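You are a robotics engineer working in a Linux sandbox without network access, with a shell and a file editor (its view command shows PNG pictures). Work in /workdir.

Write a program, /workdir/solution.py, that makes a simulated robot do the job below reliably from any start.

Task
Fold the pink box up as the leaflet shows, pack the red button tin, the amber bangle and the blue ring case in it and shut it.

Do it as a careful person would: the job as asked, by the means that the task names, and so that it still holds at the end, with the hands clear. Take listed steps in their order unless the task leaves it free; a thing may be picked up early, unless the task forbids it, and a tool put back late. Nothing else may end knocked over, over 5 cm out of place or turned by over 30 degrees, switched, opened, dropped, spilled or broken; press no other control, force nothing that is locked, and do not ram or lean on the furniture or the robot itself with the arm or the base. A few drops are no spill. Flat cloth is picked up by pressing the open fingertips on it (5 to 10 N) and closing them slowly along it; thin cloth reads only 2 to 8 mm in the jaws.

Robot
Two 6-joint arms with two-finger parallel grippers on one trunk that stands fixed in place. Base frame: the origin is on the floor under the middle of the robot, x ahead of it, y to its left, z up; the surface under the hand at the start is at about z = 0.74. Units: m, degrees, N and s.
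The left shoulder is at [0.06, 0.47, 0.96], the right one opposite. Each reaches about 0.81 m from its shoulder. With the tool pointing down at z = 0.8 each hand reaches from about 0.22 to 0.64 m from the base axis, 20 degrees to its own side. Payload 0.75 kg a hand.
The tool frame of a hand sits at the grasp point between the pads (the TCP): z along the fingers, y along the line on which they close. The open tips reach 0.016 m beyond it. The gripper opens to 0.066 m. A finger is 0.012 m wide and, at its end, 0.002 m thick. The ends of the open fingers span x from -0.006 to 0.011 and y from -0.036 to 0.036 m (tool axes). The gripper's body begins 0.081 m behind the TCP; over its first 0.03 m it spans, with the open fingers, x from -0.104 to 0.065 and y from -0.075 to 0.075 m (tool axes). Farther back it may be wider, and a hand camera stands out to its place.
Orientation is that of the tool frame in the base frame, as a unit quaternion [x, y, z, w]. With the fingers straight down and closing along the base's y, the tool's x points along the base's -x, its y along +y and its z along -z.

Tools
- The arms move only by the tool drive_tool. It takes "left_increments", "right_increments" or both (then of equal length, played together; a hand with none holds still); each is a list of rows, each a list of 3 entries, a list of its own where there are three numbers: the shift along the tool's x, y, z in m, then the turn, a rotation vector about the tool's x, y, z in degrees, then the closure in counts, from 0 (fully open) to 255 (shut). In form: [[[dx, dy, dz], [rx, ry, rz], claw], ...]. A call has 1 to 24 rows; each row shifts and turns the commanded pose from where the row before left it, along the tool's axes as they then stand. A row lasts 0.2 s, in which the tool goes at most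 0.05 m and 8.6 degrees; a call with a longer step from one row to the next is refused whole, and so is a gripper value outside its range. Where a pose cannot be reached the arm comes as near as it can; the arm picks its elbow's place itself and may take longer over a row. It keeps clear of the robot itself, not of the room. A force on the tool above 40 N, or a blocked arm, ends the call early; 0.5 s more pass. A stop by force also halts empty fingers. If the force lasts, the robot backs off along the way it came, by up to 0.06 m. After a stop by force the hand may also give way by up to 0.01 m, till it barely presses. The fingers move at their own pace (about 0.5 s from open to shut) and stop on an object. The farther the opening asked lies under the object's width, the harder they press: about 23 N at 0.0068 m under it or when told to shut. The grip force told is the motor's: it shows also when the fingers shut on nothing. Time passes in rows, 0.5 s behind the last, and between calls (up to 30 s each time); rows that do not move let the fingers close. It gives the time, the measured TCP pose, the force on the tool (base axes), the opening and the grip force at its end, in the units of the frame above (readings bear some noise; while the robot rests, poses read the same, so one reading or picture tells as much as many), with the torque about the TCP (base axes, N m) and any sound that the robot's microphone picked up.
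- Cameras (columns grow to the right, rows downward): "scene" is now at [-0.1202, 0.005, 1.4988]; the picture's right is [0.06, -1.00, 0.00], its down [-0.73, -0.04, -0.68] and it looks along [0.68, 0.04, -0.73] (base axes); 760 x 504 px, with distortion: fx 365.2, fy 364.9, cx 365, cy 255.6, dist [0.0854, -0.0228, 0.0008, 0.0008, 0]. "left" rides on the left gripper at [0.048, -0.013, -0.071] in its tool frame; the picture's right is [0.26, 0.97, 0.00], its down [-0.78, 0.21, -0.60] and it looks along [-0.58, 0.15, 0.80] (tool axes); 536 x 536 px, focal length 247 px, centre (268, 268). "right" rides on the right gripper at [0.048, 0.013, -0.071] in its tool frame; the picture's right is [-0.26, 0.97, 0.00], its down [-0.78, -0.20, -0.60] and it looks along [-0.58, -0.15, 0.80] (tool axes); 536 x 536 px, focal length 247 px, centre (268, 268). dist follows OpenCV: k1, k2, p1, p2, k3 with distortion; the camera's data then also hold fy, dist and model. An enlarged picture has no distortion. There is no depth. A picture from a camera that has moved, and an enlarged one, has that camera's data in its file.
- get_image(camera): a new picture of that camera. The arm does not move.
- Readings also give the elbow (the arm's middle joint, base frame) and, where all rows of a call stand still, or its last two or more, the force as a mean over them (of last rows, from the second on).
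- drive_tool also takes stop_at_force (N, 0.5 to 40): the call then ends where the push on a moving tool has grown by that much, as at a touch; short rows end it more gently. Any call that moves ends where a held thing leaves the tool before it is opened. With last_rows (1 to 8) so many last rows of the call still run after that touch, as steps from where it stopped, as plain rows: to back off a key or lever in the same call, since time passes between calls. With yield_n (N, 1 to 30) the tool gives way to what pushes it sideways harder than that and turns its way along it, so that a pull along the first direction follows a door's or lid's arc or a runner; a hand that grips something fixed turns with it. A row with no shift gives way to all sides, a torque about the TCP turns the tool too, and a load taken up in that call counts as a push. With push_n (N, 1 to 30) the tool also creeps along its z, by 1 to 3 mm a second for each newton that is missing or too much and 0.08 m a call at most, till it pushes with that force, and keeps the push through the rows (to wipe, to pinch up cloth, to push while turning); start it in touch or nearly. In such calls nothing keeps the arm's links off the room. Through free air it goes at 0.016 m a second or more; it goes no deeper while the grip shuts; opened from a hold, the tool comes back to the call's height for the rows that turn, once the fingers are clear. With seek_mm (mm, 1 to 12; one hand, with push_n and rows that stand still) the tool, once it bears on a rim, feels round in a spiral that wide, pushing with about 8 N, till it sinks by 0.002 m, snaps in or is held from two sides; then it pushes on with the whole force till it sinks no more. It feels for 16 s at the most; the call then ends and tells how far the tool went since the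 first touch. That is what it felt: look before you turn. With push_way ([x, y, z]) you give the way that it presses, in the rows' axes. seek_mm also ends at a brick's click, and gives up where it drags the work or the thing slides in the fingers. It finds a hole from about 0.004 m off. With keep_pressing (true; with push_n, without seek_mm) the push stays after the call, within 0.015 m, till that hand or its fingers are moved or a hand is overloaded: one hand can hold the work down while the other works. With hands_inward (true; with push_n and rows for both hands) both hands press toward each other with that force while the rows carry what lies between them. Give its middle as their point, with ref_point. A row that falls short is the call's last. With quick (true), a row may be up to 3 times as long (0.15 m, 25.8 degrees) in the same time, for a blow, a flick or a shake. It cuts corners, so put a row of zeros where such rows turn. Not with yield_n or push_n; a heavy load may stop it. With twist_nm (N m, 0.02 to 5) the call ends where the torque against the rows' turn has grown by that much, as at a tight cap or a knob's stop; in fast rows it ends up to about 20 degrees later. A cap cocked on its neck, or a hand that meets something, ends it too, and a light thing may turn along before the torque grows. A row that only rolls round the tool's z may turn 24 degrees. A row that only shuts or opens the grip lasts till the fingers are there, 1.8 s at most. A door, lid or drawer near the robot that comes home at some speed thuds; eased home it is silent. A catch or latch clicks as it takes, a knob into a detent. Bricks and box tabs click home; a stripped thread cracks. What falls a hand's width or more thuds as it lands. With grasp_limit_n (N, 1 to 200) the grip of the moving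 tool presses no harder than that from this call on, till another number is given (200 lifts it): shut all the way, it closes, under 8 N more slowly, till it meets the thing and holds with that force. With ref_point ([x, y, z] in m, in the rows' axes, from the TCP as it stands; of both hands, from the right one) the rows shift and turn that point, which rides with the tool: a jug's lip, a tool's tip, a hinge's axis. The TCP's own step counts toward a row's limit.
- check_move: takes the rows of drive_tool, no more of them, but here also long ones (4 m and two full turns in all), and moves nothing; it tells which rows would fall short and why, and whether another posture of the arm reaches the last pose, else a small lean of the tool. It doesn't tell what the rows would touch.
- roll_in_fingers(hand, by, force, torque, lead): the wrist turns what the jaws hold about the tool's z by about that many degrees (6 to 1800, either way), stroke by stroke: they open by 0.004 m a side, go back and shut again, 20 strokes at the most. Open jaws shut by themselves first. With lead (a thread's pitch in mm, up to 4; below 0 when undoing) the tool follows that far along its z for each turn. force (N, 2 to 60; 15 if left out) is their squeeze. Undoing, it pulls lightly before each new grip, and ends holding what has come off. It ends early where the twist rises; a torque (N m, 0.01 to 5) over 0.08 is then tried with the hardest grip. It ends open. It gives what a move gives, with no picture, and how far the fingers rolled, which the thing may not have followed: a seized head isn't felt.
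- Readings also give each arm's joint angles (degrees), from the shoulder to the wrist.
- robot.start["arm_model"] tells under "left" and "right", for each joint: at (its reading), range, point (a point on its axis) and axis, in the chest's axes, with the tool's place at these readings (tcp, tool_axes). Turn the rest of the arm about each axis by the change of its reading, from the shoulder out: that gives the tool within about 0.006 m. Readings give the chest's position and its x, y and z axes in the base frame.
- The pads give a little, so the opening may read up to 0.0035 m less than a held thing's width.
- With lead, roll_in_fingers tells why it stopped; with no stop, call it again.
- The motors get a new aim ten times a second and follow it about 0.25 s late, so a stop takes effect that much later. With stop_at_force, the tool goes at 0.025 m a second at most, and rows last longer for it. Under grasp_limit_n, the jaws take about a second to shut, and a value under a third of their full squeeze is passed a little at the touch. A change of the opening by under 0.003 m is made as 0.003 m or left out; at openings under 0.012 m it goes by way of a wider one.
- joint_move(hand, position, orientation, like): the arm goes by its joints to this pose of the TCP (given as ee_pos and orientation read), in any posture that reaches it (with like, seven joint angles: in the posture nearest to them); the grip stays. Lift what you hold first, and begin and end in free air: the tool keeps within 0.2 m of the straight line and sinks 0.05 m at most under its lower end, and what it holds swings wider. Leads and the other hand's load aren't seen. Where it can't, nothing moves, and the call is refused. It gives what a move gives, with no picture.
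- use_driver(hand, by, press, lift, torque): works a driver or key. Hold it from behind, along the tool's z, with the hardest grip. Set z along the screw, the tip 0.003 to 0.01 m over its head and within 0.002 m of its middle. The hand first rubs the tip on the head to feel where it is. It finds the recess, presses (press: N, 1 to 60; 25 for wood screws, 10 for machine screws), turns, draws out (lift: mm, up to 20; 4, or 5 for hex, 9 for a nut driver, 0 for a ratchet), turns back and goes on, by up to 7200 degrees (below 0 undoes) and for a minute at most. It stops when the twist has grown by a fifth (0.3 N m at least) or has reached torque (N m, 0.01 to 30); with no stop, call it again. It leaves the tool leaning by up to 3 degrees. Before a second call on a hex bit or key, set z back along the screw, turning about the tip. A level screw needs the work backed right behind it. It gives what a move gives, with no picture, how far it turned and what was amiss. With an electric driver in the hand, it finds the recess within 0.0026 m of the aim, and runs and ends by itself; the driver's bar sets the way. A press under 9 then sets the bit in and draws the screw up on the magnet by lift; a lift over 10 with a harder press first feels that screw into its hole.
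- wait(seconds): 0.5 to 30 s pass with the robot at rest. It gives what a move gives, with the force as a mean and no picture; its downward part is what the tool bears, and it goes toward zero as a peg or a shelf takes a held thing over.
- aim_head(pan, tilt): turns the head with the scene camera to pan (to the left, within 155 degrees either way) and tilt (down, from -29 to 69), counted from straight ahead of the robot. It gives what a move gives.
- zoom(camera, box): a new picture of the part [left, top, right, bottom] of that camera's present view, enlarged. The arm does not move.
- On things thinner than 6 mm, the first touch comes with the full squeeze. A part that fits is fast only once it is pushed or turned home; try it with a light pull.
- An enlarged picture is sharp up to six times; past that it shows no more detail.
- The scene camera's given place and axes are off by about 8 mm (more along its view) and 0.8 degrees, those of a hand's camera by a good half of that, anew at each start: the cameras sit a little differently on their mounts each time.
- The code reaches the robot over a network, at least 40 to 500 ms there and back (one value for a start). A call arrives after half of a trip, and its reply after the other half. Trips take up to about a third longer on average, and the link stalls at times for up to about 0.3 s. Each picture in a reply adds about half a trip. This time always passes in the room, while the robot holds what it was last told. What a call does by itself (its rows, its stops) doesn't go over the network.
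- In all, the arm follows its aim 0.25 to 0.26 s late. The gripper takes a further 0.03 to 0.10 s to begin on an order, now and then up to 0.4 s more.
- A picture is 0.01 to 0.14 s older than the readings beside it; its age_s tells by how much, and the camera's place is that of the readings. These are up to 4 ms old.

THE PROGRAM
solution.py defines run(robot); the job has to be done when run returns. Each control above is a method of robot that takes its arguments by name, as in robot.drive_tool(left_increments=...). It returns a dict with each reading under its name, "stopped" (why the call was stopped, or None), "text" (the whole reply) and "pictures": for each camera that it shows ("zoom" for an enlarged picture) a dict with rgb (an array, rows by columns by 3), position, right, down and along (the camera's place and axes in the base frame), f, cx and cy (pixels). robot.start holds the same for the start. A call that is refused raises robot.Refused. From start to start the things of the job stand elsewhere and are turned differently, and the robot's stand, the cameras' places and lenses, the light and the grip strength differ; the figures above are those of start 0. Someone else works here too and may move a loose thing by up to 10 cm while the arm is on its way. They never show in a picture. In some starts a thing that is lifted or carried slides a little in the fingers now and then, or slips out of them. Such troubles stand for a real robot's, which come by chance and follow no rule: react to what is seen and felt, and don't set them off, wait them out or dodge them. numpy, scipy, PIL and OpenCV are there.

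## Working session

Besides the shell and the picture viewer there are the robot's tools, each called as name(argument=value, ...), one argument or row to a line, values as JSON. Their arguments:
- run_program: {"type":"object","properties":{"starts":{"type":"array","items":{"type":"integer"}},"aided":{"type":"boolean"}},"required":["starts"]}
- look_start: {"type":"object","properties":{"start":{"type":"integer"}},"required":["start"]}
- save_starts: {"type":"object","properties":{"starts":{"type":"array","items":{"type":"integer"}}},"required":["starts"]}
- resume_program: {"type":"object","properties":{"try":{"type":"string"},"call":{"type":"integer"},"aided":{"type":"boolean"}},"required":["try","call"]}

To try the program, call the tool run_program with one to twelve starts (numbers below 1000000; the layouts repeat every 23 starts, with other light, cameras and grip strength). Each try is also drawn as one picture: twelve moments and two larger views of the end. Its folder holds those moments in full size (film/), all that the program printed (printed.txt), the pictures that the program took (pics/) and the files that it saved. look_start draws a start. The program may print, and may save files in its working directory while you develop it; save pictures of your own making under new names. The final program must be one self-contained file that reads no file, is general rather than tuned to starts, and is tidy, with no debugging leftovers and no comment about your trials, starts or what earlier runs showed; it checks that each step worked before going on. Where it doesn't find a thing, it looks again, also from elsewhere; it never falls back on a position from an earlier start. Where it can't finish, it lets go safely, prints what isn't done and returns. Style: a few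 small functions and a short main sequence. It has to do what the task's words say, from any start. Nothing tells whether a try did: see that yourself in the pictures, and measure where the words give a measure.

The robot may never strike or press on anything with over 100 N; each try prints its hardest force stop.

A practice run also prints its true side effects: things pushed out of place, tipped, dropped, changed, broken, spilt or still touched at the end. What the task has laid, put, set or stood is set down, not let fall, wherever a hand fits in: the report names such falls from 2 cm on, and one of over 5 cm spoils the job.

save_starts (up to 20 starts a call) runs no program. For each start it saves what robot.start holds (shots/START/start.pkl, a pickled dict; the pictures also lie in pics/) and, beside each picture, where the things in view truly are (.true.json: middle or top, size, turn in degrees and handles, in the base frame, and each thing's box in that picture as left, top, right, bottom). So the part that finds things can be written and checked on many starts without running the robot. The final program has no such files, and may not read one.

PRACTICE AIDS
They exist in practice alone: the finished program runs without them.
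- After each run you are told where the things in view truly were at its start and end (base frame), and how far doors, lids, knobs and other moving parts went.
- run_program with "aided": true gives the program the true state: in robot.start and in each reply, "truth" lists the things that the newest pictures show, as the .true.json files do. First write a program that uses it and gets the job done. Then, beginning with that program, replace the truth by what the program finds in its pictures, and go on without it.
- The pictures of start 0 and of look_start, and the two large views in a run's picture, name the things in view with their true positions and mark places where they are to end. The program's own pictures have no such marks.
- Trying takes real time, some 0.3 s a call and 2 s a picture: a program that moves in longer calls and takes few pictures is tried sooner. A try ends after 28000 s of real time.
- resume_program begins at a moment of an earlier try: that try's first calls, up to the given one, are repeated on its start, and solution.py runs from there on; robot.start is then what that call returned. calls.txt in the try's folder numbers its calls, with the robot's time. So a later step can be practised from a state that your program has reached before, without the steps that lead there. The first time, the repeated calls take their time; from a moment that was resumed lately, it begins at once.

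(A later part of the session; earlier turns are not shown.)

```bash
cd /workdir && cat src/h_things.py src/a_geometry.py
```

```text
# ---------------------------------------------------------------- moving the things

LOW_CARRY, HIGH_CARRY = 0.038, 0.085
LEANS = (0, 13, -13, 26, -26, 39, -39)
ASIDE = {"left": list(product(np.arange(0.29, 0.56, 0.02), np.arange(0.19, 0.36, 0.02))),
         "right": list(product(np.arange(0.42, 0.53, 0.02), np.arange(-0.04, 0.07, 0.02)))}


def spot_thing(g, thing):
    """Where a thing stands, and points that fill the box's panels and the other things on the table."""
    for hand in HANDS:
        g.park(hand)
    picture = g.close_up([[x, y, TABLE] for x in (0.22, 0.7) for y in (-0.13, 0.44)])
    camera = g.belief.camera("scene", picture)
    place = find_thing(picture, camera, thing)
    for x, y in ((0.3, 0.3), (0.3, 0.05), (0.45, 0.15), (0.45, 0.35)):
        if place is None:
            g.travel("left", (np.array([x, y, TABLE + 0.2]), aim(0, 0, 90)), OPEN)
            place = see_thing(g, "left", thing)
    if place is None:
        raise Trouble(f"the {thing.name} is not to be seen")
    hue, colour, light = picture.colours()
    taken = sample(((colour > 0.3) & (light > 0.3) & (hue < 300)) * 1.0, picture.project(camera, PLAN + 0.02 * Z)) > 0.9
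    large = cv2.morphologyEx(taken.astype(np.uint8), cv2.MORPH_OPEN, np.ones((17, 17)))
    small = taken & (np.linalg.norm(PLAN[..., :2] - place[:2], axis=2) > 0.044)
    tops = np.vstack([PLAN[small] + 0.024 * Z, PLAN[cv2.dilate(large, np.ones((5, 5))) > 0] + 0.05 * Z,
                      put(g.belief.box(), card_points(g.belief.angles))])
    g.say(f"spotted {thing.name}", thing=thing, place=place)
    return place, cKDTree(np.vstack([tops - depth * Z for depth in np.arange(0, 0.05, 0.008)]))


def see_thing(g, hand, thing):
    picture = g.picture(hand)
    return find_thing(picture, g.belief.camera(hand, picture, g.joints(hand)), thing)


class Grip(NamedTuple):
    """A way to hold a thing; a place is the thing's (x, y, yaw)."""

    thing: Thing
    hand: str
    lean: float

    def pose(self, place):
        axes = rot(Y, self.lean) @ aim(0, 0, 90)
        return comp(standing(place), (self.thing.grip - axes @ TIP, axes))

    def ease(self, place):
        """How easily the arm holds the thing there and lifts it."""
        p, R = self.pose(place)
        return min(comfort(self.hand, [(p, R), (p + HIGH_CARRY * Z, R)]), 8)

    def room(self, place, taken):
        """How many mm, up to 12, the hand keeps from everything else."""
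        points = put(self.pose(place), hand_points(self.thing.wide))
        trunk = np.maximum(points[:, 0] - 0.175, points[:, 2] - 0.84).min()
        things = taken.query(points, distance_upper_bound=0.02)[0].min()
        return 1000 * min(things, trunk, points[:, 2].min() - TABLE + 0.012, 0.012)

    def holds(self, g):
        return abs(g.opening(self.hand) - self.thing.width) < min(0.7 * self.thing.width, 0.008)


def choose_grip(thing, place, taken):
    """The grip and the way round at which an arm is at ease and has room; the right hand only where the left fails."""
    def merit(choice):
        grip, at = choice
        return (5 * grip.ease(at) + 5 * grip.room(at, taken) - abs(grip.lean) + np.cos(at[2])
                - 30 * (grip.hand == "right"))

    turns = np.radians(np.arange(0, 360, 90 if thing.square else 30)) + place[2] * thing.square
    hands = HANDS if np.linalg.norm(place[:2] - shoulder("left")[:2]) > 0.7 else ["left"]
    return max(((Grip(thing, hand, lean), np.r_[place[:2], turn]) for hand in hands for turn in turns for lean in LEANS),
               key=merit)


def pick(g, grip, place):
    """Come over a thing, line up on it with the hand's camera and grip it; tells where it stands."""
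    thing, hand, _ = grip
    for _ in range(4):
        p, R = grip.pose(place)
        g.travel(hand, (p - 0.055 * R[:, 2], R), thing.wide, height=0.1 if g.arms[hand].pose[0][2] > 0.86 else 0)
        seen = see_thing(g, hand, thing)
        g.say(f"over {thing.name}", thing=thing, place=seen)
        if seen is None:
            break
        if np.linalg.norm(seen[:2] - place[:2]) > 0.03:
            raise Trouble(f"the {thing.name} has moved")
        turn = (seen[2] - place[2] + np.pi / 4) % (np.pi / 2) - np.pi / 4
        off, place = np.linalg.norm(seen[:2] - place[:2]), np.r_[seen[:2], place[2] + turn * thing.square]
        if off < 0.006:
            break
    p, R = grip.pose(place)
    g.settle(hand, [(p - 0.03 * R[:, 2], R)], within=0.0015)
    g.move(hand, [(p, R)], step=0.01, rest=2)
    g.grip(hand, 0, grasp_limit_n=18, rest=7)
    g.say("picked", hand)
    if not grip.holds(g):
        raise Trouble(f"the {thing.name} is not in the fingers")
    return place


def set_down(g, grip, place, height):
    """Carry the held thing at this height and lower it at a place; tells whether it came all the way down."""
    p, R = grip.pose(place)
    with suppress(Trouble, g.robot.Refused):
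        if g.travel(grip.hand, (p + height * Z, R), height=height) and grip.holds(g):
            g.move(grip.hand, [(p + 0.002 * Z, R)], step=0.012, rest=2)
    g.say("set", grip.hand)
    return grip.holds(g) and g.tool(grip.hand)[0][2] < p[2] + 0.016  # it may have slid in the fingers


def move_thing(g, grip, place, goal, height):
    """Take a thing to its goal, or back again where something is in the way; tells whether it was set down there."""
    place = pick(g, grip, place)
    arrived = set_down(g, grip, goal, height)
    if not arrived and grip.holds(g):
        set_down(g, grip, place, HIGH_CARRY)
    g.grip(grip.hand, grip.thing.width + 0.012, grasp_limit_n=200, rest=3)
    g.shift(grip.hand, -0.07 * g.arms[grip.hand].pose[1][:, 2])
    return arrived


def put_aside(g, grip, place, taken):
    """Move a thing to a free spot within easy reach of the left hand."""
    def merit(goal):
        free = min(taken.query(standing(goal)[0])[0], 0.075)
        far = max(np.linalg.norm(goal[:2] - shoulder("left")[:2]) - 0.53, 0)
        way = np.abs(goal - place) @ [0.04, 0.04, 0.003]
        return 10 * grip.ease(goal) + 10 * grip.room(goal, taken) + 1000 * (free - far - way)

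    turns = place[2] + np.radians(range(-90, 91, 30))
    goal = max((np.r_[spot, turn] for spot in ASIDE[grip.hand] for turn in turns), key=merit)
    load = np.vstack([put(grip.pose(np.zeros(3)), hand_points(grip.thing.wide)) - TABLE * Z, grip.thing.corners])
    swept = np.vstack([put(standing(place + t * (goal - place)), load) for t in np.linspace(0, 1, 30)])
    clear = taken.query(swept + (LOW_CARRY - 0.006) * Z)[0].min() > 0.006
    g.say(f"aside {grip.hand} {place} {goal} {grip.lean} {clear} {merit(goal):.0f}")
    move_thing(g, grip, place, goal, LOW_CARRY if clear else HIGH_CARRY)


def clear_table(g):
    """Take the things out of the way of the folding."""
    def aside():
        seen[:] = spot_thing(g, thing)
        return seen[0][1] > 0.165

    def move():
        put_aside(g, *choose_grip(thing, *seen), seen[1])

    seen = []
    for thing in THINGS:
        g.until(aside, move, f"the {thing.name} stays in the way", tries=7)


def pack(g, thing, slack, tries):
    """Put a thing in the box, within `slack` of its place and clear of where the wings and the flap come."""
    def inside():
        g.survey()
        bring(g, 0.35, 0.03)
        seen[:] = spot_thing(g, thing)
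        corners = put(comp(inv(g.belief.box()), standing(seen[0])), thing.corners)[:, :2]
        return (not dropped and (corners > mm(-78, -73)).all() and (corners < mm(78, 60)).all()
                and np.linalg.norm(corners.mean(0) - thing.slot[:2]) < slack)

    def put_in():
        nonlocal dropped
        grip, place = choose_grip(thing, *seen)
        if abs(grip.lean) > 15:
            return put_aside(g, grip, place, seen[1])
        goal = np.r_[put(g.belief.box(), thing.slot)[:2], g.belief.place[2]]
        dropped = not move_thing(g, grip, place, goal, HIGH_CARRY)

    seen, dropped = [], False
    g.until(inside, put_in, f"the {thing.name} does not go in", tries)


def pack_things(g):
    for thing in THINGS:
        with suppress(Trouble):
            pack(g, thing, 0.025, 5)
    for thing in THINGS:
        pack(g, thing, 0.1, 3)
"""Fold the pink mailer box, pack the three things in it and shut it."""
from contextlib import suppress
from copy import deepcopy
from itertools import cycle, product
from typing import NamedTuple

import cv2
import numpy as np
from scipy.optimize import least_squares
from scipy.spatial import cKDTree
from scipy.spatial.transform import Rotation

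# ---------------------------------------------------------------- geometry
# A pose is a pair (position, rotation matrix).

X, Y, Z = np.eye(3)
TABLE = 0.74
HANDS = ("left", "right")


def unit(v):
    v = np.asarray(v, float)
    return v / np.linalg.norm(v)


def expm(w):
    return cv2.Rodrigues(np.array(w, float))[0]


def logm(R):
    return Rotation.from_matrix(R).as_rotvec()


def rot(axis, degrees):
    return expm(unit(axis) * np.radians(degrees))


def comp(A, B):
    return A[0] + A[1] @ B[0], A[1] @ B[1]


def inv(A):
    return -A[1].T @ A[0], A[1].T


def put(A, points):
    return np.asarray(points, float) @ A[1].T + A[0]


def nudge(A, x):
    """The pose shifted and turned by x along its own axes."""
    return comp(A, (x[:3], expm(x[3:6])))


def change(A, B):
    p, R = comp(inv(A), B)
    return np.r_[p, logm(R)]


def frame(z, y):
    z = unit(z)
    y = unit(np.asarray(y, float) - z * np.dot(y, z))
    return np.column_stack([np.cross(y, z), y, z])


def aim(lean, toward, closing):
    """Tool axes: leaning `lean` degrees, tips toward the azimuth `toward`; upright, y lies at the azimuth `closing`."""
    return rot(rot(Z, toward) @ -Y, lean) @ frame(-Z, rot(Z, closing) @ X)


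def mm(*values):
    return np.array(values, float) / 1000


# ---------------------------------------------------------------- the arms

UPPER, FORE, WRIST = 0.3058, 0.3, 0.1998
LOW = np.array([-175, -104, 2, -125, 10, -175])
HIGH = np.array([175, 70, 178, 125, 126, 175])
STIFFNESS = np.array([63, 270, 220, 25, 45, 10])
SAG = np.array([0, 2.15, 1.85, 2.6, 0, 0])
TOOL_AXES = np.array([[0, 0, 1.0], [0, 1, 0], [-1, 0, 0]])
OPEN = 0.066


def shoulder(hand):
    return np.array([0.06, 0.47 if hand == "left" else -0.47, 0.96])


def chain(hand, q):
    """The joints' axes, a point on each, and the tool's pose."""
    s = 1 if hand == "right" else -1
    links = (shoulder(hand), 0 * X, 0.0595 * X + 0.3 * Z, FORE * X, 0 * X, 0 * X)
    p, R, axes, points = np.zeros(3), np.eye(3), [], []
    for axis, link, angle in zip((s * Z, Y, Y, s * X, Y, s * X), links, q - np.array([0, 0, 90, 0, 0, 0])):
        p = p + R @ link
        axes.append(R @ axis)
        points.append(p)
        R = R @ expm(axis * np.radians(angle))
    return np.array(axes), np.array(points), (p + WRIST * R[:, 0], R @ TOOL_AXES)


def joints_for(hand, pose, like=None):
    """Elbow-up joint angles for a pose (nearest to `like`), and the reach that is left."""
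    s = 1 if hand == "right" else -1
    w = pose[0] - WRIST * pose[1][:, 2] - shoulder(hand)
    heading, out, far = np.arctan2(w[1], w[0]), np.hypot(w[0], w[1]), np.linalg.norm(w)
    up = np.arctan2(w[2], out) + np.arccos(min(1, (UPPER**2 + far**2 - FORE**2) / (2 * UPPER * far)))
    fore = np.arctan2(w[2] - UPPER * np.sin(up), out - UPPER * np.cos(up))
    M = (expm(Z * heading) @ expm(-Y * fore)).T @ pose[1] @ TOOL_AXES.T
    q2 = 78.78 - np.degrees(up)
    options = []
    for k in (1, -1):
        wrist = np.degrees([s * np.arctan2(k * M[1, 0], -k * M[2, 0]), k * np.arccos(np.clip(M[0, 0], -1, 1)),
                            s * np.arctan2(k * M[0, 1], k * M[0, 2])])
        q = np.r_[s * np.degrees(heading), q2, 90 - np.degrees(fore) - q2, wrist]
        options.append(q if like is None else like + (q - like + 180) % 360 - 180)
    q = options[0] if like is None else min(options, key=lambda q: np.abs(q - like).sum())
    return q, UPPER + FORE - far


def comfort(hand, poses):
    """How far, in degrees or mm, the arm stays from the ends of its joints and of its reach along these poses."""
    q, spare = joints_for(hand, poses[0])[0], []
    for pose in poses:
        q, reach = joints_for(hand, pose, q)
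        spare.append(min((q - LOW).min(), (HIGH - q).min(), 1000 * reach - 5))
    return min(spare)


def pad(side, opening=OPEN):
    """The end of one finger's gripping face, in the tool's frame."""
    return np.array([0.003, side * opening / 2, 0.016])


TIP = pad(0)


def finger(side, opening=OPEN, length=0.03):
    """The corners of a finger's wedge, from its end back."""
    return np.array([(x, side * y, 0.016 - b) for b in (0, length)
                     for x in (-0.0018 - 0.343 * b, 0.008 + 0.209 * b)
                     for y in (opening / 2 + 0.091 * b, opening / 2 + 0.0021 + 0.413 * b)])


def hand_points(opening):
    """Points on the fingers, the gripper's body and its cameras."""
    parts = (-35, 35, 77, -74), (35, 66, 20, -52), (-118, -35, 25, -100), (-118, -35, 25, -164)
    faces = [mm(x, y, z) for x0, x1, half, z in parts
             for x in np.linspace(x0, x1, 8) for y in np.linspace(-half, half, half // 5 + 1)]
    return np.vstack([faces] + [finger(side, opening, length) for side in (1, -1) for length in mm(15, 30, 45, 60)])


def lowest(axes, opening=OPEN):
    """The lowest corner of the fingers' ends, in the tool's frame, when the tool has these axes."""
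    corners = np.vstack([finger(side, opening)[:4] for side in (1, -1)])
    heights = corners @ axes[2]
    return corners[heights < heights.min() + 1e-4].mean(0)


# ---------------------------------------------------------------- the blank
# Box frame: origin under the middle of the floor, y toward the front wall, x toward the far side.


def blank():
    """Each panel's parent, a point on its crease, its way out from there and its outline."""
    def strip(half):
        return half + [(-x, y) for x, y in half[::-1]]

    panels = {
        "floor": (None, (0, 0), (0, 0), strip([(86.3, -75.7), (86.3, 75.4)])),
        "front": ("floor", (0, 75.4), (0, 1), strip([(86.3, 75.4), (86.3, 127.9)])),
        "top": ("front", (0, 127.9), (0, 1), strip([(83.5, 127.9), (83.5, 133.8)])),
        "inner": ("top", (0, 133.8), (0, 1), strip([(83.3, 133.8), (80.4, 183.3), (65.6, 183.3), (62.2, 185.8),
                                                    (32.4, 185.8), (29.1, 183.3)])),
        "back": ("floor", (0, -75.7), (0, -1), strip([(86.3, -128.3), (86.3, -75.7)])),
        "lid": ("back", (0, -128.3), (0, -1), strip([(82.3, -270.5), (82.3, -128.3)])),
        "flap": ("lid", (0, -270.5), (0, -1), strip([(65.7, -314.3), (77.3, -270.5)])),
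    }
    wall = [(86.3, -72.7), (138.2, -72.7), (138.2, 72.7), (86.3, 72.7)]
    ear = [(88.8, 72.7), (136.3, 72.7), (136.3, 111.4), (126.3, 131.3), (88.8, 131.3)]
    wing = [(82.3, -264.2), (126.6, -246.7), (126.6, -182.7), (118.3, -166), (109.2, -151.7), (100.2, -141.7),
            (91.1, -135.5), (82.3, -133.7)]
    for s, side in ((1, "far"), (-1, "near")):
        panels[side] = ("floor", (s * 86.3, 0), (s, 0), [(s * x, y) for x, y in wall][::s])
        panels[side + " wing"] = ("lid", (s * 82.3, 0), (s, 0), [(s * x, y) for x, y in wing][::s])
        for e, end in ((1, " front ear"), (-1, " back ear")):
            panels[side + end] = (side, (0, e * 72.7), (0, e), [(s * x, e * y) for x, y in ear][::s * e])
    return {name: (parent, mm(*at, 0), np.array([*out, 0.0]), np.array([mm(*p, 0) for p in outline]))
            for name, (parent, at, out, outline) in panels.items()}


PANELS = blank()
CREASES = list(PANELS)[1:]


def panel_poses(angles):
    poses = {"floor": (0.001 * Z, np.eye(3))}
    for name in CREASES:
        parent, at, out, _ = PANELS[name]
        R = expm(np.array([out[1], -out[0], 0]) * np.radians(angles.get(name, 0)))
        poses[name] = comp(poses[parent], (at - R @ at, R))
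    return poses


def rim(outline, gap=0.003):
    """Points along an outline, and its direction at each."""
    points, ways = [], []
    for a, b in zip(outline, np.roll(outline, -1, 0)):
        n = int(np.linalg.norm(b - a) / gap)
        points += [a + (b - a) * (i + 0.5) / n for i in range(n)]
        ways += [unit(b - a)] * n
    return np.array(points), np.array(ways)


RIMS = {name: rim(panel[3]) for name, panel in PANELS.items()}


def cut_edge(name):
    """The points of a panel's rim that lie on no crease."""
    creases = [PANELS[other][1:3] for other in CREASES if name in (other, PANELS[other][0])]
    points = RIMS[name][0]
    return points[np.all([abs((points - at) @ out) > 1e-4 for at, out in creases], 0)]


CUTS = {name: cut_edge(name) for name in CREASES}


def card_points(angles):
    """Points along all the panels' rims, in the box frame."""
    return np.vstack([put(pose, RIMS[name][0]) for name, pose in panel_poses(angles).items()])


def hidden(eye, points, poses):
    """Which points lie behind a panel, seen from the eye."""
    behind = np.zeros(len(points), bool)
    for name, pose in poses.items():
        e, p, outline = put(inv(pose), eye), put(inv(pose), points), PANELS[name][3][:, :2]
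        t = e[2] / (e[2] - p[:, 2:] + 1e-12)
        hit = e[:2] + t * (p[:, :2] - e[:2])
        behind |= ((t > 0) & (t < 0.996) & (hit > outline.min(0)) & (hit < outline.max(0))).all(1)
    return behind


def standing(place):
    """The pose of something that stands on the table at (x, y, yaw)."""
    return np.array([place[0], place[1], TABLE]), expm(Z * place[2])


# ---------------------------------------------------------------- the things to pack


class Thing(NamedTuple):
    name: str
    hues: tuple
    colours: tuple  # saturations at which it may stand out
    contrast: float  # the least by which it does
    fringe: float  # thinner patches of its colour are the edges of other things
    corners: np.ndarray
    square: bool
    width: float  # between the jaws
    wide: float  # the opening that goes over it
    grip: np.ndarray  # where the fingertips go
    slot: np.ndarray  # its place in the box


def prism(radius, height, sides):
    return np.array([rot(Z, (i + 0.5) * 360 / sides) @ mm(radius, 0, z) for i in range(sides) for z in (0, height)])


THINGS = (
    Thing("amber bangle", (13, 38), (0.42, 0.6), -1, 0, prism(29, 18, 24), False,
          0.004, 0.03, mm(0, 27, 6), mm(8, -36, 0)),
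    Thing("red button tin", (-5, 13), (0.27, 0.36, 0.43, 0.5), 0.1, 0.012, prism(26, 19, 24), False,
          0.052, OPEN, mm(0, 0, 6), mm(-34, 16, 0)),
    Thing("blue ring case", (208, 246), (0.27,), -1, 0.003, prism(31, 24, 4), True,
          0.045, OPEN, mm(0, 0, 7), mm(45, 20, 0)))
```

```bash
cd /workdir && cat src/b_vision.py dev/debug.py dev/sum.sh dev/env.py dev/sub.py dev/part.sh
```

```text
# ---------------------------------------------------------------- pictures


class Picture:
    """One camera picture, with how pink and how bright each pixel is."""

    def __init__(self, data):
        self.data = data
        self.pose = (np.array(data["position"], float),
                     frame(data["along"], np.array(data["down"], float)))
        self.rgb = cv2.GaussianBlur(data["rgb"].astype(np.float32), (0, 0), 0.9)
        r, g, b = cv2.split(self.rgb)
        self.light = (r + g + b) / 3
        self.pink = np.where((r > g) & (b > 0.8 * g), (r + b - 2 * g) / (self.light + 12), 0).astype(np.float32)

    def colours(self):
        """Hue, saturation and brightness, with the table's grey taken as white."""
        top, low = self.rgb.max(2), self.rgb.min(2)
        grey = (top - low < 0.2 * top) & (self.pink < 0.12) & (top > 0.5 * np.percentile(top, 90))
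        return cv2.split(cv2.cvtColor(self.rgb / np.median(self.rgb[grey], 0), cv2.COLOR_RGB2HSV))

    def table_point(self, camera, pixel, height):
        c = self.data
        ray = camera[1] @ [(pixel[0] + 0.5 - c["cx"]) / c["f"], (pixel[1] + 0.5 - c["cy"]) / c["f"], 1]
        return camera[0] + ray * (TABLE + height - camera[0][2]) / min(ray[2], -0.01)

    def project(self, camera, points):
        c, d = self.data, (points - camera[0]) @ camera[1]
        x, y = (d[..., i] / np.maximum(d[..., 2], 0.01) for i in (0, 1))
        if c.get("dist") is not None:
            k1, k2, p1, p2, k3 = c["dist"]
            r2 = np.minimum(x * x + y * y, 2.5)
            g = 1 + k1 * r2 + k2 * r2**2 + k3 * r2**3
            x, y = x * g + 2 * p1 * x * y + p2 * (r2 + 2 * x * x), y * g + p1 * (r2 + 2 * y * y) + 2 * p2 * x * y
        return np.stack([c["f"] * x + c["cx"] - 0.5, c.get("fy", c["f"]) * y + c["cy"] - 0.5], -1)

    def silhouette(self, camera, angles):
        mask = np.zeros(self.light.shape, np.uint8)
        for name, pose in panel_poses(angles).items():
            outline = put(pose, PANELS[name][3])
            if ((outline - camera[0]) @ camera[1][:, 2]).max() > 0.01:
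                corners = np.clip(self.project(camera, outline), -8000, 8000)
                cv2.fillPoly(mask, [np.round(corners * 4).astype(np.int32)], 1, shift=2)
        return mask

    def levels(self, mask):
        """How pink the card and its surroundings are, and the light below which a pixel is the robot."""
        card = (mask > 0) & (self.pink > 0.2)
        if card.sum() < 200:
            return 0.35, 0.0, 50.0
        light = np.median(self.light[card])
        rest = (mask == 0) & (self.light > 0.45 * light) & (self.pink < 0.2)
        return np.median(self.pink[card]), np.median(self.pink[rest]) if rest.any() else 0.0, 0.36 * light


def sample(image, pixels):
    p = pixels.astype(np.float32).reshape(len(pixels), -1, 2)
    return cv2.remap(image, p[..., 0], p[..., 1], cv2.INTER_LINEAR).reshape(pixels.shape[:-1])


def card_edges(picture, camera, angles, reach):
    """For each panel: its rim points on the silhouette, the card's edge seen next to them and the normals."""
    mask = picture.silhouette(camera, angles)
    card, rest, dark = picture.levels(mask)
    level, steps, found = (card + rest) / 2, np.arange(-reach - 5.0, reach + 6), {}
    for name, pose in panel_poses(angles).items():
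        points, ways = RIMS[name]
        face = np.sign((camera[0] - put(pose, points[0])) @ pose[1][:, 2])
        points = points + 0.0009 * face * Z
        p = picture.project(camera, put(pose, points))
        d = picture.project(camera, put(pose, points + 1e-4 * ways)) - p
        n = face * np.stack([-d[:, 1], d[:, 0]], 1) / (np.linalg.norm(d, axis=1, keepdims=True) + 1e-12)
        ok = (p > 3).all(1) & (p < np.array(mask.shape[::-1]) - 4).all(1)
        ok &= (put(pose, points) - camera[0]) @ camera[1][:, 2] > 0.02
        ok &= ~sample(mask, p[:, None] + np.array([3, 6, 10])[:, None] * n[:, None]).any(1)
        if not ok.any():
            continue
        points, p, n = points[ok], p[ok], n[ok]
        lines = p[:, None] + steps[:, None] * n[:, None]
        pink, light, i = sample(picture.pink, lines), sample(picture.light, lines), np.arange(5, len(steps) - 6)
        on = pink > level
        edge = on[:, i - 4] & on[:, i - 2] & on[:, i] & ~on[:, i + 1] & ~on[:, i + 3] & ~on[:, i + 5]
        edge &= (light[:, i - 3] > dark) & (light[:, i + 5] > dark) & (pink[:, i - 3] < card + 0.35)
        rows = np.flatnonzero(edge.any(1))
        if len(rows):
            j = i[np.where(edge[rows], abs(steps[i] + 0.5), 1e9).argmin(1)]
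            shift = steps[j] + (pink[rows, j] - level) / (pink[rows, j] - pink[rows, j + 1])
            found[name] = points[rows], p[rows] + shift[:, None] * n[rows], n[rows]
    return found


def fit_card(picture, camera, angles, covariance, reaches):
    """Fit the camera's pose and the fold angles: their change, its covariance and how many points agree."""
    prior, y = np.linalg.inv(covariance), np.zeros(len(covariance))

    def state(y):
        return nudge(camera, y), {name: angles[name] + np.degrees(a) for name, a in zip(CREASES, y[6:])}

    def misfit(y):
        at, folds = state(y)
        poses = panel_poses(folds)
        return np.concatenate([[]] + [((picture.project(at, put(poses[name], points)) - seen) * n).sum(1)
                                      for name, (points, seen, n) in found.items()])

    for reach in reaches:
        found, spread = card_edges(picture, *state(y), reach), max(0.5, reach / 4)
        e = misfit(y)
        J = np.stack([(misfit(y + d) - e) / 1e-5 for d in 1e-5 * np.eye(len(y))], 1)
        for _ in range(3):
            weight = 1 / (1 + (e / spread) ** 2) / (3 * spread) ** 2
            information = J.T @ (J * weight[:, None]) + prior
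            y = y - np.linalg.solve(information, J.T @ (weight * e) + prior @ y)
            e = misfit(y)
    return y, np.linalg.inv(information), int((abs(e) < 1.5).sum())


CELL = 0.004
PLAN = np.stack(np.meshgrid(np.arange(0.1, 0.9, CELL), np.arange(-0.7, 0.7, CELL), [TABLE], indexing="ij"), -1)[:, :, 0]


def find_card(picture, camera, angles, place, spread):
    """Search the table for the outline of the box, turned within `spread` degrees: its score and (x, y, yaw)."""
    evidence = np.where(picture.pink > 0.17, 1.0, np.where(picture.light > 0.55 * np.median(picture.light), -1, 0))
    seen, eye, near, found = sample(evidence, picture.project(camera, PLAN)), camera[0], place[:2], []
    for yaw in place[2] + np.radians(np.arange(-spread, spread, 3)):
        shape = np.zeros((171, 171))
        for name, pose in panel_poses(angles).items():
            rays = put(comp(standing([*near, yaw]), pose), PANELS[name][3]) - eye
            cells = (eye[:2] + rays[:, :2] * (TABLE - eye[2]) / rays[:, 2:] - near) / CELL + 85
            cv2.fillPoly(shape, [np.round(cells[:, ::-1]).astype(np.int32)], 1)
        score = cv2.filter2D(seen, -1, shape, borderType=cv2.BORDER_CONSTANT)
        found.append((score.max(), *PLAN[np.unravel_index(score.argmax(), score.shape)][:2], yaw))
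    return max(found)


def find_folds(picture, camera, angles, choices):
    """Among some angles of some folds, those that best explain the card's outline and the cut edges seen on it."""
    card, rest, dark = picture.levels(picture.silhouette(camera, angles))
    scale = picture.data["f"] / np.linalg.norm(camera[0])
    pink = np.clip((picture.pink - rest) / (card - rest), 0, 1).astype(np.float32)
    size = 2 * int(0.002 * scale) + 3
    filled = cv2.morphologyEx(pink, cv2.MORPH_CLOSE, np.ones((size, size)))
    robot = cv2.morphologyEx((picture.light < dark) * (pink < 0.9) * 1.0, cv2.MORPH_OPEN, np.ones((size, size)))
    area, lines = (2 * filled - 1) * (1 - robot), cv2.GaussianBlur(filled - pink, (0, 0), 0.0007 * scale)

    def score(choice):
        folds = {**angles, **choice}
        poses = panel_poses(folds)
        cuts = np.vstack([put(poses[panel], CUTS[panel]) for panel in CUTS])
        cuts = picture.project(camera, cuts[~hidden(camera[0], cuts, poses)])
        return area[picture.silhouette(camera, folds) > 0].sum() + 2e-5 * scale**2 * sample(lines, cuts).sum()

    return max((dict(zip(choices, values)) for values in product(*choices.values())), key=score)


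def card_match(picture, camera, angles):
    """The share of the card that is seen where it should be, and the share of what is seen that strays beyond."""
    mask = picture.silhouette(camera, angles)
    card, rest, dark = picture.levels(mask)
    pink = (picture.pink > (card + rest) / 2) & (picture.light > dark)
    patches = cv2.connectedComponents(cv2.erode(pink.astype(np.uint8), np.ones((3, 3))))[1]
    joined = np.isin(patches, patches[mask > 0]) & (patches > 0)
    strays = joined & (cv2.dilate(mask, np.ones((9, 9))) == 0)
    return (pink & (mask > 0)).sum() / max(mask.sum(), 1), strays.sum() / max(joined.sum(), 1)


def disc(size):
    return cv2.getStructuringElement(cv2.MORPH_ELLIPSE, (size | 1, size | 1))


def outlines(tinted, colour, thing, scale):
    """The convex outlines of the patches of a thing's hue, at several saturations and joined across several gaps."""
    fringe, found = int(thing.fringe * scale) | 1, {}
    for least in thing.colours:
        mask = cv2.medianBlur((tinted & (colour > least)).astype(np.uint8), 3)
        mask = cv2.morphologyEx(mask, cv2.MORPH_CLOSE, disc(fringe // 2)) & (tinted | (colour < 0.45))
        mask = cv2.morphologyEx(mask, cv2.MORPH_OPEN, disc(fringe))
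        for gap in (scale * mm(5, 14, 26)).astype(int) | 1:
            patches = cv2.connectedComponents(cv2.dilate(mask, np.ones((gap, gap))))[1] * mask
            for patch in np.flatnonzero(np.bincount(patches.ravel())[1:] > 40) + 1:
                hull = cv2.convexHull(np.argwhere(patches.T == patch).astype(np.int32))[:, 0]
                found[hull.tobytes()] = hull
    return found.values()


def contrast(colour, hull):
    """How much the saturation drops across an outline."""
    def along(size):
        return sample(colour, hull.mean(0) + size * (hull - hull.mean(0)))

    return np.median(np.maximum(along(0.93), along(0.75)) - along(1.13))


def find_thing(picture, camera, thing):
    """Where a thing stands, as (x, y, yaw, height), from the outline of its colour; None if no outline fits it."""
    def misfit(x):
        corners = picture.project(camera, put(standing(x), thing.corners) + x[3] * Z)
        return np.r_[((corners @ ways).max(0) + x[4] - seen) * pixel, x[3] / 3, x[4] * pixel / 2, x[2] / 1e5] * 1000

    hue, colour, light = picture.colours()
    tinted = ((hue - thing.hues[0]) % 360 < thing.hues[1] - thing.hues[0]) & (light > 0.22)
    scale = picture.data["f"] * abs(camera[1][2, 2]) / (camera[0][2] - TABLE)
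    ways, fits = np.array([rot(Z, a)[:2, 0] for a in range(0, 360, 10)]).T, []
    for hull in outlines(tinted, colour, thing, scale):
        middle = picture.table_point(camera, hull.mean(0), 0.01)
        pixel, seen = (middle - camera[0]) @ camera[1][:, 2] / picture.data["f"], (hull @ ways).max(0)
        if (0.0008 < cv2.contourArea(hull) * pixel**2 < 0.006 and np.linalg.norm(middle - shoulder("left")) < 0.84
                and contrast(colour, hull) > thing.contrast):
            fits += [least_squares(misfit, [*middle[:2], yaw, 0, 0], loss="soft_l1", x_scale=mm(1, 1, 50, 1, 1000))
                     for yaw in (0, 0.5, 1)[:3 if thing.square else 1]]
    best = min(fits, key=lambda fit: fit.cost, default=None)
    return best.x[:4] if best and best.cost < 70 else None


def finger_edges(picture, camera, reach):
    """The open fingers' outline in a hand camera: rows of two corners and a pixel seen between them."""
    rows, steps = [], np.arange(-reach - 3.0, reach + 4)
    for corners in (finger(1), finger(-1)):
        p = picture.project(camera, corners)
        hull = cv2.convexHull(p.astype(np.float32), returnPoints=False)[:, 0]
        for a, b in zip(hull, np.roll(hull, -1)):
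            length = np.linalg.norm(p[b] - p[a])
            if min(a, b) > 3 or length < 8:
                continue
            d = (p[b] - p[a]) / length
            n = np.array([d[1], -d[0]]) * np.sign((p[a] - p.mean(0)) @ [d[1], -d[0]])
            starts = p[a] + np.arange(3, length - 2, 3)[:, None] * d
            for start, v in zip(starts, sample(picture.light, starts[:, None] + steps[:, None] * n)):
                j = ((v[2:] - v[:-2]) / (v[2:] + v[:-2] + 20))[2:-2].argmax() + 3
                if v[j + 3] > 1.6 * v[j - 3] + 10:
                    at = np.interp((v[j - 3] + v[j + 3]) / 2, np.maximum.accumulate(v[j - 3:j + 4]), steps[j - 3:j + 4])
                    rows.append((*corners[a], *corners[b], *(start + at * n)))
    return np.array(rows).reshape(-1, 8)


def find_mount(picture, told):
    """Where a hand camera really sits on its tool, from the open fingers that it sees."""
    def misfit(x):
        a = picture.project(nudge(told, x), edges[:, :3])
        d, seen = picture.project(nudge(told, x), edges[:, 3:6]) - a, edges[:, 6:] - a
        e = (d[:, 0] * seen[:, 1] - d[:, 1] * seen[:, 0]) / np.linalg.norm(d, axis=1) / max(reach / 4, 0.5)
        return np.r_[np.sign(e) * np.sqrt(np.log1p(e**2)) / 2, x / mm(3, 3, 7, 4, 4, 4)]

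    x = np.zeros(6)
    for reach in (30, 20, 12, 8, 5, 3):
        edges = finger_edges(picture, nudge(told, x), reach)
        x = least_squares(misfit, x, x_scale=0.001, max_nfev=8).x
    return nudge(told, x)


import pickle, traceback, time
np.set_printoptions(precision=4, suppress=True, linewidth=170)
LOG = open('log.txt', 'w')
def log(*a): print(*a, file=LOG); LOG.flush()
NAMES={'front wall':'front','wall top':'top','inner wall':'inner','back wall':'back','lid':'lid','lid flap':'flap','left side':'far','right side':'near','left front ear':'far front ear','left back ear':'far back ear','right front ear':'near front ear','right back ear':'near back ear','left lid wing':'far wing','right lid wing':'near wing'}
def short(k): return k if ' ' not in k else k[0]+''.join(w[0] for w in k.split()[1:]).upper()
def overlay(pic,camera,ang):
    im=pic.data['rgb'][...,::-1].copy()
    for k,T in panel_poses(ang).items(): cv2.polylines(im,[np.round(np.clip(pic.project(camera,put(T,PANELS[k][3])),-4000,4000)*8).astype(np.int32)],True,(0,255,0),1,cv2.LINE_AA,3)
    return im
class Dev(Rig):
    def __init__(s,robot):
        s.T={}; s.last={}; s.n=0; s.k=0
        if robot.start['time_s']>0:
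            st=pickle.load(open('/workdir/dev/state.pkl','rb')); s.__dict__.update(st); s.belief=Belief(); s.belief.__dict__.update(st['belief']); s.scene=Picture(st['scene']); s.arms={h:Arm(None) for h in HANDS}; [s.arms[h].__dict__.update(st['arms'][h]) for h in HANDS]; s.robot=robot; s.readings.update(robot.start)
        else: super().__init__(robot)
        s.note(robot.start)
    def note(s,r):
        for t in r.get('truth',[]): s.T[t['name'].replace('pink box ','')]=t
    def call(s,c,**a):
        r=super().call(c,**a); s.n+=1; s.note(r)
        if r.get('stopped'): log('   STOP',s.n,r['stopped'][:110])
        for l in r['text'].split('\n'):
            if any(w in l for w in('sound','heard','click','thud','short','out of reach')): log('   TEXT',s.n,l[:150])
        return r
    def mark(s,name):
        st={k:v for k,v in s.__dict__.items() if k not in('robot','say')}; st['belief']=dict(s.belief.__dict__); st['arms']={h:dict(a.__dict__) for h,a in s.arms.items()}; st['scene']=s.scene.data; st['readings']={k:v for k,v in s.readings.items() if k!='pictures'}
        pickle.dump(st,open(f'state_{s.n}.pkl','wb')); log('== mark',name,'call',s.n,'t',s.readings['time_s'])
    def true_angles(s): return {NAMES[k]:t['now'] for k,t in s.T.items() if k in NAMES}
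    def measure(s,folds):
        s.folds=folds; s.before=dict(s.belief.__dict__,x=s.belief.x.copy(),P=s.belief.P.copy()); return super().measure(folds)
    def say(s,tag,h=None,F=TIP,picture=None,thing=None,place=None):
        b=s.T.get('pink box'); B=s.belief.box(); o=f'{s.n} {tag:7s}'
        if h:
            T=comp(inv(B),s.tool(h)); o+=f" {h[0]} {(put(T,F)*1000).round(1)} F{(B[1].T@s.force(h)).round(0)} op{s.opening(h)*1000:.0f}/{s.readings[h+'_gripper_force']:.0f}"
        if picture:
            o+=' '+' '.join(f"<{short(k)} {s.belief.angles[k]:.0f}/{s.true_angles().get(k,-99):.0f}>" for k in s.folds)+f" at{(s.belief.place*[1000,1000,57.3]).round().astype(int)}"
            cv2.imwrite(f'fit_{s.n}.jpg',overlay(picture,s.belief.view('scene',picture),s.belief.angles))
            pickle.dump((dict(picture.data,rgb=cv2.imencode('.png',picture.data['rgb'])[1]),s.before,s.folds,s.true_angles()),open(f'fit_{s.n}.pkl','wb'))
        if thing:
            t=s.T.get(thing.name); o+=' none' if place is None else f" {(place*[1000,1000,57.3,1000]).round().astype(int)}"+(f" err{((place[:2]-t['centre'][:2])*1000).round()} {(np.degrees(place[2])-t['yaw']+45)%90-45:.0f} tilt{t['tilt']}" if t else '')
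        o+=' '+' '.join(f'{short(k)}={v:.0f}' if abs(v)>9 else f'{short(k)}={v}' for k,v in s.true_angles().items() if abs(v)>2.5 and abs(v-s.last.get(k,0))>1.5); s.last=s.true_angles()
        if b: o+=f" box{((np.array(b['centre'])-B[0])*1000).round().astype(int)}{(b['yaw']-np.degrees(s.belief.x[38]))%360-180:.0f} {b['tilt'] or ''}"
        log(o)
    def snap(s,P=None,r=0.1):
        P=put(s.belief.box(),np.zeros(3) if P is None else P); return s.close_up([P-r*Y,P+r*Y])
def steps(g,a=0,b=9):
    for i in range(a,b):
        STEPS[i][1](g); g.mark(f'after {i} {STEPS[i][0]}')
def run(robot):
    g=Dev(robot)
    try: main(g)
    except Exception: log(traceback.format_exc()[-700:])
    g.mark('end')
#!/bin/bash
# sum.sh n: marks, troubles and stops of the last n runs
cd /workdir; for d in $(ls -d runs/* | tail -${1:-1}); do echo "## $d: $(grep '== mark after' $d/log.txt | sed 's/== mark after \([0-9]\).* call \([0-9]*\).*/\1@\2/' | tr '\n' ' ')"; grep -e TROUBLE -e STOP -e thud -e 'Trouble:' -e Error $d/log.txt | grep -v 'left the tool' | sed 's/stopped in row//; s/the force on the tool passed its limit//; s/(the readings.*//; s/ box\[.*//' | cut -c1-110 | head -${2:-12}; done
import os,json,sys,glob;os.chdir('/tmp')
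for f in sorted(glob.glob('/workdir/src/[a-y]_*.py'))+['/workdir/dev/debug.py']: exec(compile(open(f).read(),f,'exec'))
os.chdir('/workdir'); sys.path.insert(0,'/workdir/dev')
from mont import mont
def load(f):
    c=json.load(open(f+'.json')); c={k:(np.array(v) if isinstance(v,list) else v) for k,v in c.items()}
    c['rgb']=cv2.imread(f+'.png')[...,::-1].copy(); return c
def body(op=OPEN):
    def box(x0,x1,y0,y1,b0,b1):
        g=np.stack(np.meshgrid(np.linspace(x0,x1,int((x1-x0)/6)+2),np.linspace(y0,y1,int((y1-y0)/6)+2),np.linspace(b0,b1,int((b1-b0)/6)+2)),-1).reshape(-1,3); g[:,2]=16-g[:,2]; return g/1000
    P={'rail':box(-35,35,-77,77,90,140),'cube':box(30,66,-20,20,68,100),'d405':box(-118,-35,-25,25,120,180),'wrist':box(-35,35,-35,35,140,250)}
    P['fing']=np.vstack([finger(s,op,l)[4:] for s in(1,-1) for l in np.arange(0.001,0.075,0.004)])
    return P
def gap(A,B,oa=0,ob=0):
    from scipy.spatial import cKDTree
    a,b=body(oa),body(ob); r=min((cKDTree(put(A,p)).query(put(B,q))[0].min(),k,l) for k,p in a.items() for l,q in b.items()); return round(r[0]*1000),r[1],r[2]
def cardgap(A,ang,op=0,skip=()):
    from scipy.spatial import cKDTree
    out={}
    for k,T in panel_poses(ang).items():
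        if k in skip: continue
        o=PANELS[k][3]; c=o.mean(0); t=cKDTree(put(T,np.vstack([c+(RIMS[k][0]-c)*f for f in np.linspace(0.05,1,12)])))
        for l,q in body(op).items():
            d=t.query(put(A,q))[0].min()*1000
            if d<8: out[short(k)+':'+l]=round(d)
    return out
def sub(f,*pairs):
    s=open('/workdir/src/'+f).read()
    for a,b in pairs:
        assert s.count(a)==1,(f,s.count(a),a)
        s=s.replace(a,b)
    open('/workdir/src/'+f,'w').write(s)
#!/bin/bash
# part.sh from to [run]: the log between two calls
cd /workdir; d=${3:-$(ls -d runs/* | tail -1)}
awk -v a=$1 -v b=$2 '{n=($1=="STOP"||$1=="TEXT")?$2:$1} n+0>=a && n+0<=b' $d/log.txt | grep -v -e felt -e slid -e pressed | cut -c1-125
```

```bash
cd /workdir && cp -r src dev/old/src_117 && ls runs | tail -8 && cat runs/116_*/log.txt | cut -c1-150 | head -60
```

```text
112_start40
112_start58
112_start62
113_start58
114_start38
114_start58
115_start38
116_start58
820 measured 138 0.85 0.131 <lid 24/57> <back 60/21> <flap 52/55> at[357 -37   0] inner=84 top=96 back=21 lid=57 box[ 2 32  1]-1 
822 measured 387 0.90 0.000 <lid 56/57> <back 21/21> <flap 56/55> at[357  -5   0]  box[2 0 1]-1 
823 measured 424 0.90 0.000 <lid 58/57> <back 20/21> <flap 56/55> at[357  -5   0]  box[2 0 1]-1 
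824 measured 27 0.83 0.152 <lid 66/57> <back 30/21> <flap 72/55> at[360 -28 -18]  box[-1 23  1]17 
825 measured 391 0.90 0.000  at[357  -5   0]  box[2 0 1]-1 
836 measured 200 0.89 0.023  at[358 -40   0] inner=85 top=94 back=19 nBE=98 fBE=97 lid=55 box[2 1 1]-1 
838 measured 186 0.89 0.020  at[358 -40   0]  box[2 1 1]-1 
839 measured 423 0.90 0.000 <back 20/19> <lid 54/55> <flap 55/55> <fW 96/95> <fBE 96/97> <nW 91/91> <nBE 98/98> at[358 -39   0]  box[2 0 1]-1 
841 hold    l [ 1.2 71.9 55.2] F[-2. -1. 17.] op0/25  box[2 0 1]-1 
   STOP 842 stopped in row 14 (right hand): the force on the tool passed its limit at 56 N (the readings are from after th
842 TROUBLE an arm met something lid=89 flap=82 box[2 0 1]-1 
855 measured 419 0.91 0.000 <lid 54/54> <back 10/9> <flap 56/56> at[359 -39   0] back=9 lid=54 flap=56 box[1 0 1]-1 
857 hold    l [-0.4 71.7 55.1] F[-1. -0. 17.] op0/26  box[1 0 1]-1 
859 lid     r [  3.2 -97.3  43.7] F[-0. -0. -2.] op0/23 inner=84 top=96 lid=17 flap=83 box[-1 77  1]-0 
860 lid     r [  3.1 -88.5  46.7] F[-0. -0. -1.] op0/23  box[-2 84  1]-0 
861 lid     r [  3.7 -76.2  47.7] F[-3. -1.  1.] op0/23  box[-3 96  1]-0 
862 lid     r [  3.  -30.3  96.1] F[ 1. -1. -2.] op66/0 flap=74 box[ -2 101   1]-0 
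863 lid     r [  3.2 -28.2  88.9] F[-3. -2.  2.] op66/0 flap=77 box[ -1 102   1]-0 
866 measured 40 0.78 0.422 <lid 76/18> <flap 28/77> at[357 -39   3]  box[  1 103   1]-3 
866 TROUBLE the lid has not come over  box[  1 103   1]-3 
875 measured 108 0.83 0.117 <lid 84/24> <back -1/2> <flap 94/60> at[358 -37   2] lid=24 flap=60 box[  0 102   1]-2 
877 measured 409 0.92 0.000 <lid 23/24> <back 3/2> <flap 61/60> at[355  64   1]  box[3 1 1]-1 
878 measured 408 0.91 0.000 <lid 24/24> <back 3/2> <flap 60/60> at[352  64   1]  box[6 1 1]-1 
879 measured 385 0.92 0.000  at[355  64   1]  box[3 1 1]-1 
890 measured 429 0.92 0.000  at[359 -38   0]  box[ 2 -1  1]-0 
892 hold    l [-51.2 -34.7   1.6] F[-1.  2. 14.] op0/26  box[ 2 -1  1]-0 
897 raised  r [   0.1 -165.4  194.3] F[-2. -3. -1.] op0/26  box[ 2 -1  1]-0 
906 measured 433 0.92 0.000 <lid 28/29> <back 4/3> <flap 63/62> at[359 -39   0] lid=29 flap=62 box[2 0 1]-0 
908 hold    l [-51.9 -37.1   1.6] F[ 2. -4. 13.] op0/25  box[2 0 1]-0 
912 raised  r [   0.5 -165.   193.9] F[-3. -3.  0.] op0/18  box[2 0 1]-0 
921 measured 442 0.92 0.000 <lid 30/30> <back 3/3> <flap 63/62> at[359 -38   0]  box[ 2 -1  1]-0 
923 hold    l [-52.7 -34.8   1.4] F[ 0.  0. 17.] op0/23  box[ 2 -1  1]-0 
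929 raised  r [   0.7 -165.3  194.5] F[-3. -3. -0.] op0/23  box[ 2 -1  1]-0 
938 measured 437 0.92 0.000 <lid 31/31> <back 3/2> <flap 63/62> at[359 -39   0]  box[2 0 1]-0 
940 hold    l [-1.9 71.4 55.1] F[ 1. -1. 18.] op0/26  box[2 0 1]-0 
942 lid     r [  3.4 -97.   44.2] F[-1. -1. -2.] op0/26 lid=16 flap=86 box[ 1 72  1]-0 
943 lid     r [  1.9 -88.6  46.9] F[-0. -0. -1.] op0/26  box[ 1 80  1]-0 
944 lid     r [  2.8 -77.4  48. ] F[-2. -1.  1.] op0/26  box[ 0 91  1]-0 
945 lid     r [  2.7 -31.8  96.3] F[-1. -1. -2.] op66/0 lid=20 flap=76 box[ 1 98  1]-0 
946 lid     r [  3.6 -29.6  88.5] F[-2. -2.  1.] op66/0 lid=18 flap=81 box[ 1 99  1]-0 
949 measured 54 0.79 0.419 <lid 76/18> <flap 36/81> at[360 -45   3]  box[  0 105   1]-3 
949 TROUBLE the lid has not come over  box[  0 105   1]-3 
958 measured 110 0.82 0.165 <lid 90/22> <back 4/2> <flap 94/63> at[361 -65   2] lid=22 flap=63 box[ -1 127   1]-2 
960 measured 436 0.92 0.000 <lid 21/22> <back 3/2> <flap 64/63> at[357  61   1]  box[3 1 1]-1 
961 measured 334 0.90 0.001 <lid 24/22> <back 3/2> <flap 58/63> at[353  62   0]  box[7 0 1]-0 
Traceback (most recent call last):
  File "solution.py", line 1746, in run
    try: main(g)
         ~~~~^^^
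  File "solution.py", line 1753, in main
    steps(g,8,9)
    ~~~~~^^^^^^^
  File "solution.py", line 1743, in steps
    STEPS[i][1](g); g.mark(f'after {i} {STEPS[i][0]}')
    ~~~~~~~~~~~^^^
  File "solution.py", line 1459, in shut_box
    g.until(shut, close, "the lid does not stay shut", tries=6)
    ~~~~~~~^^^^^^^^^^^^^^^^^^^^^^^^^^^^^^^^^^^^^^^^^^^^^^^^^^^^
  File "solution.py", line 899, in until
    raise Trouble(failure)
```

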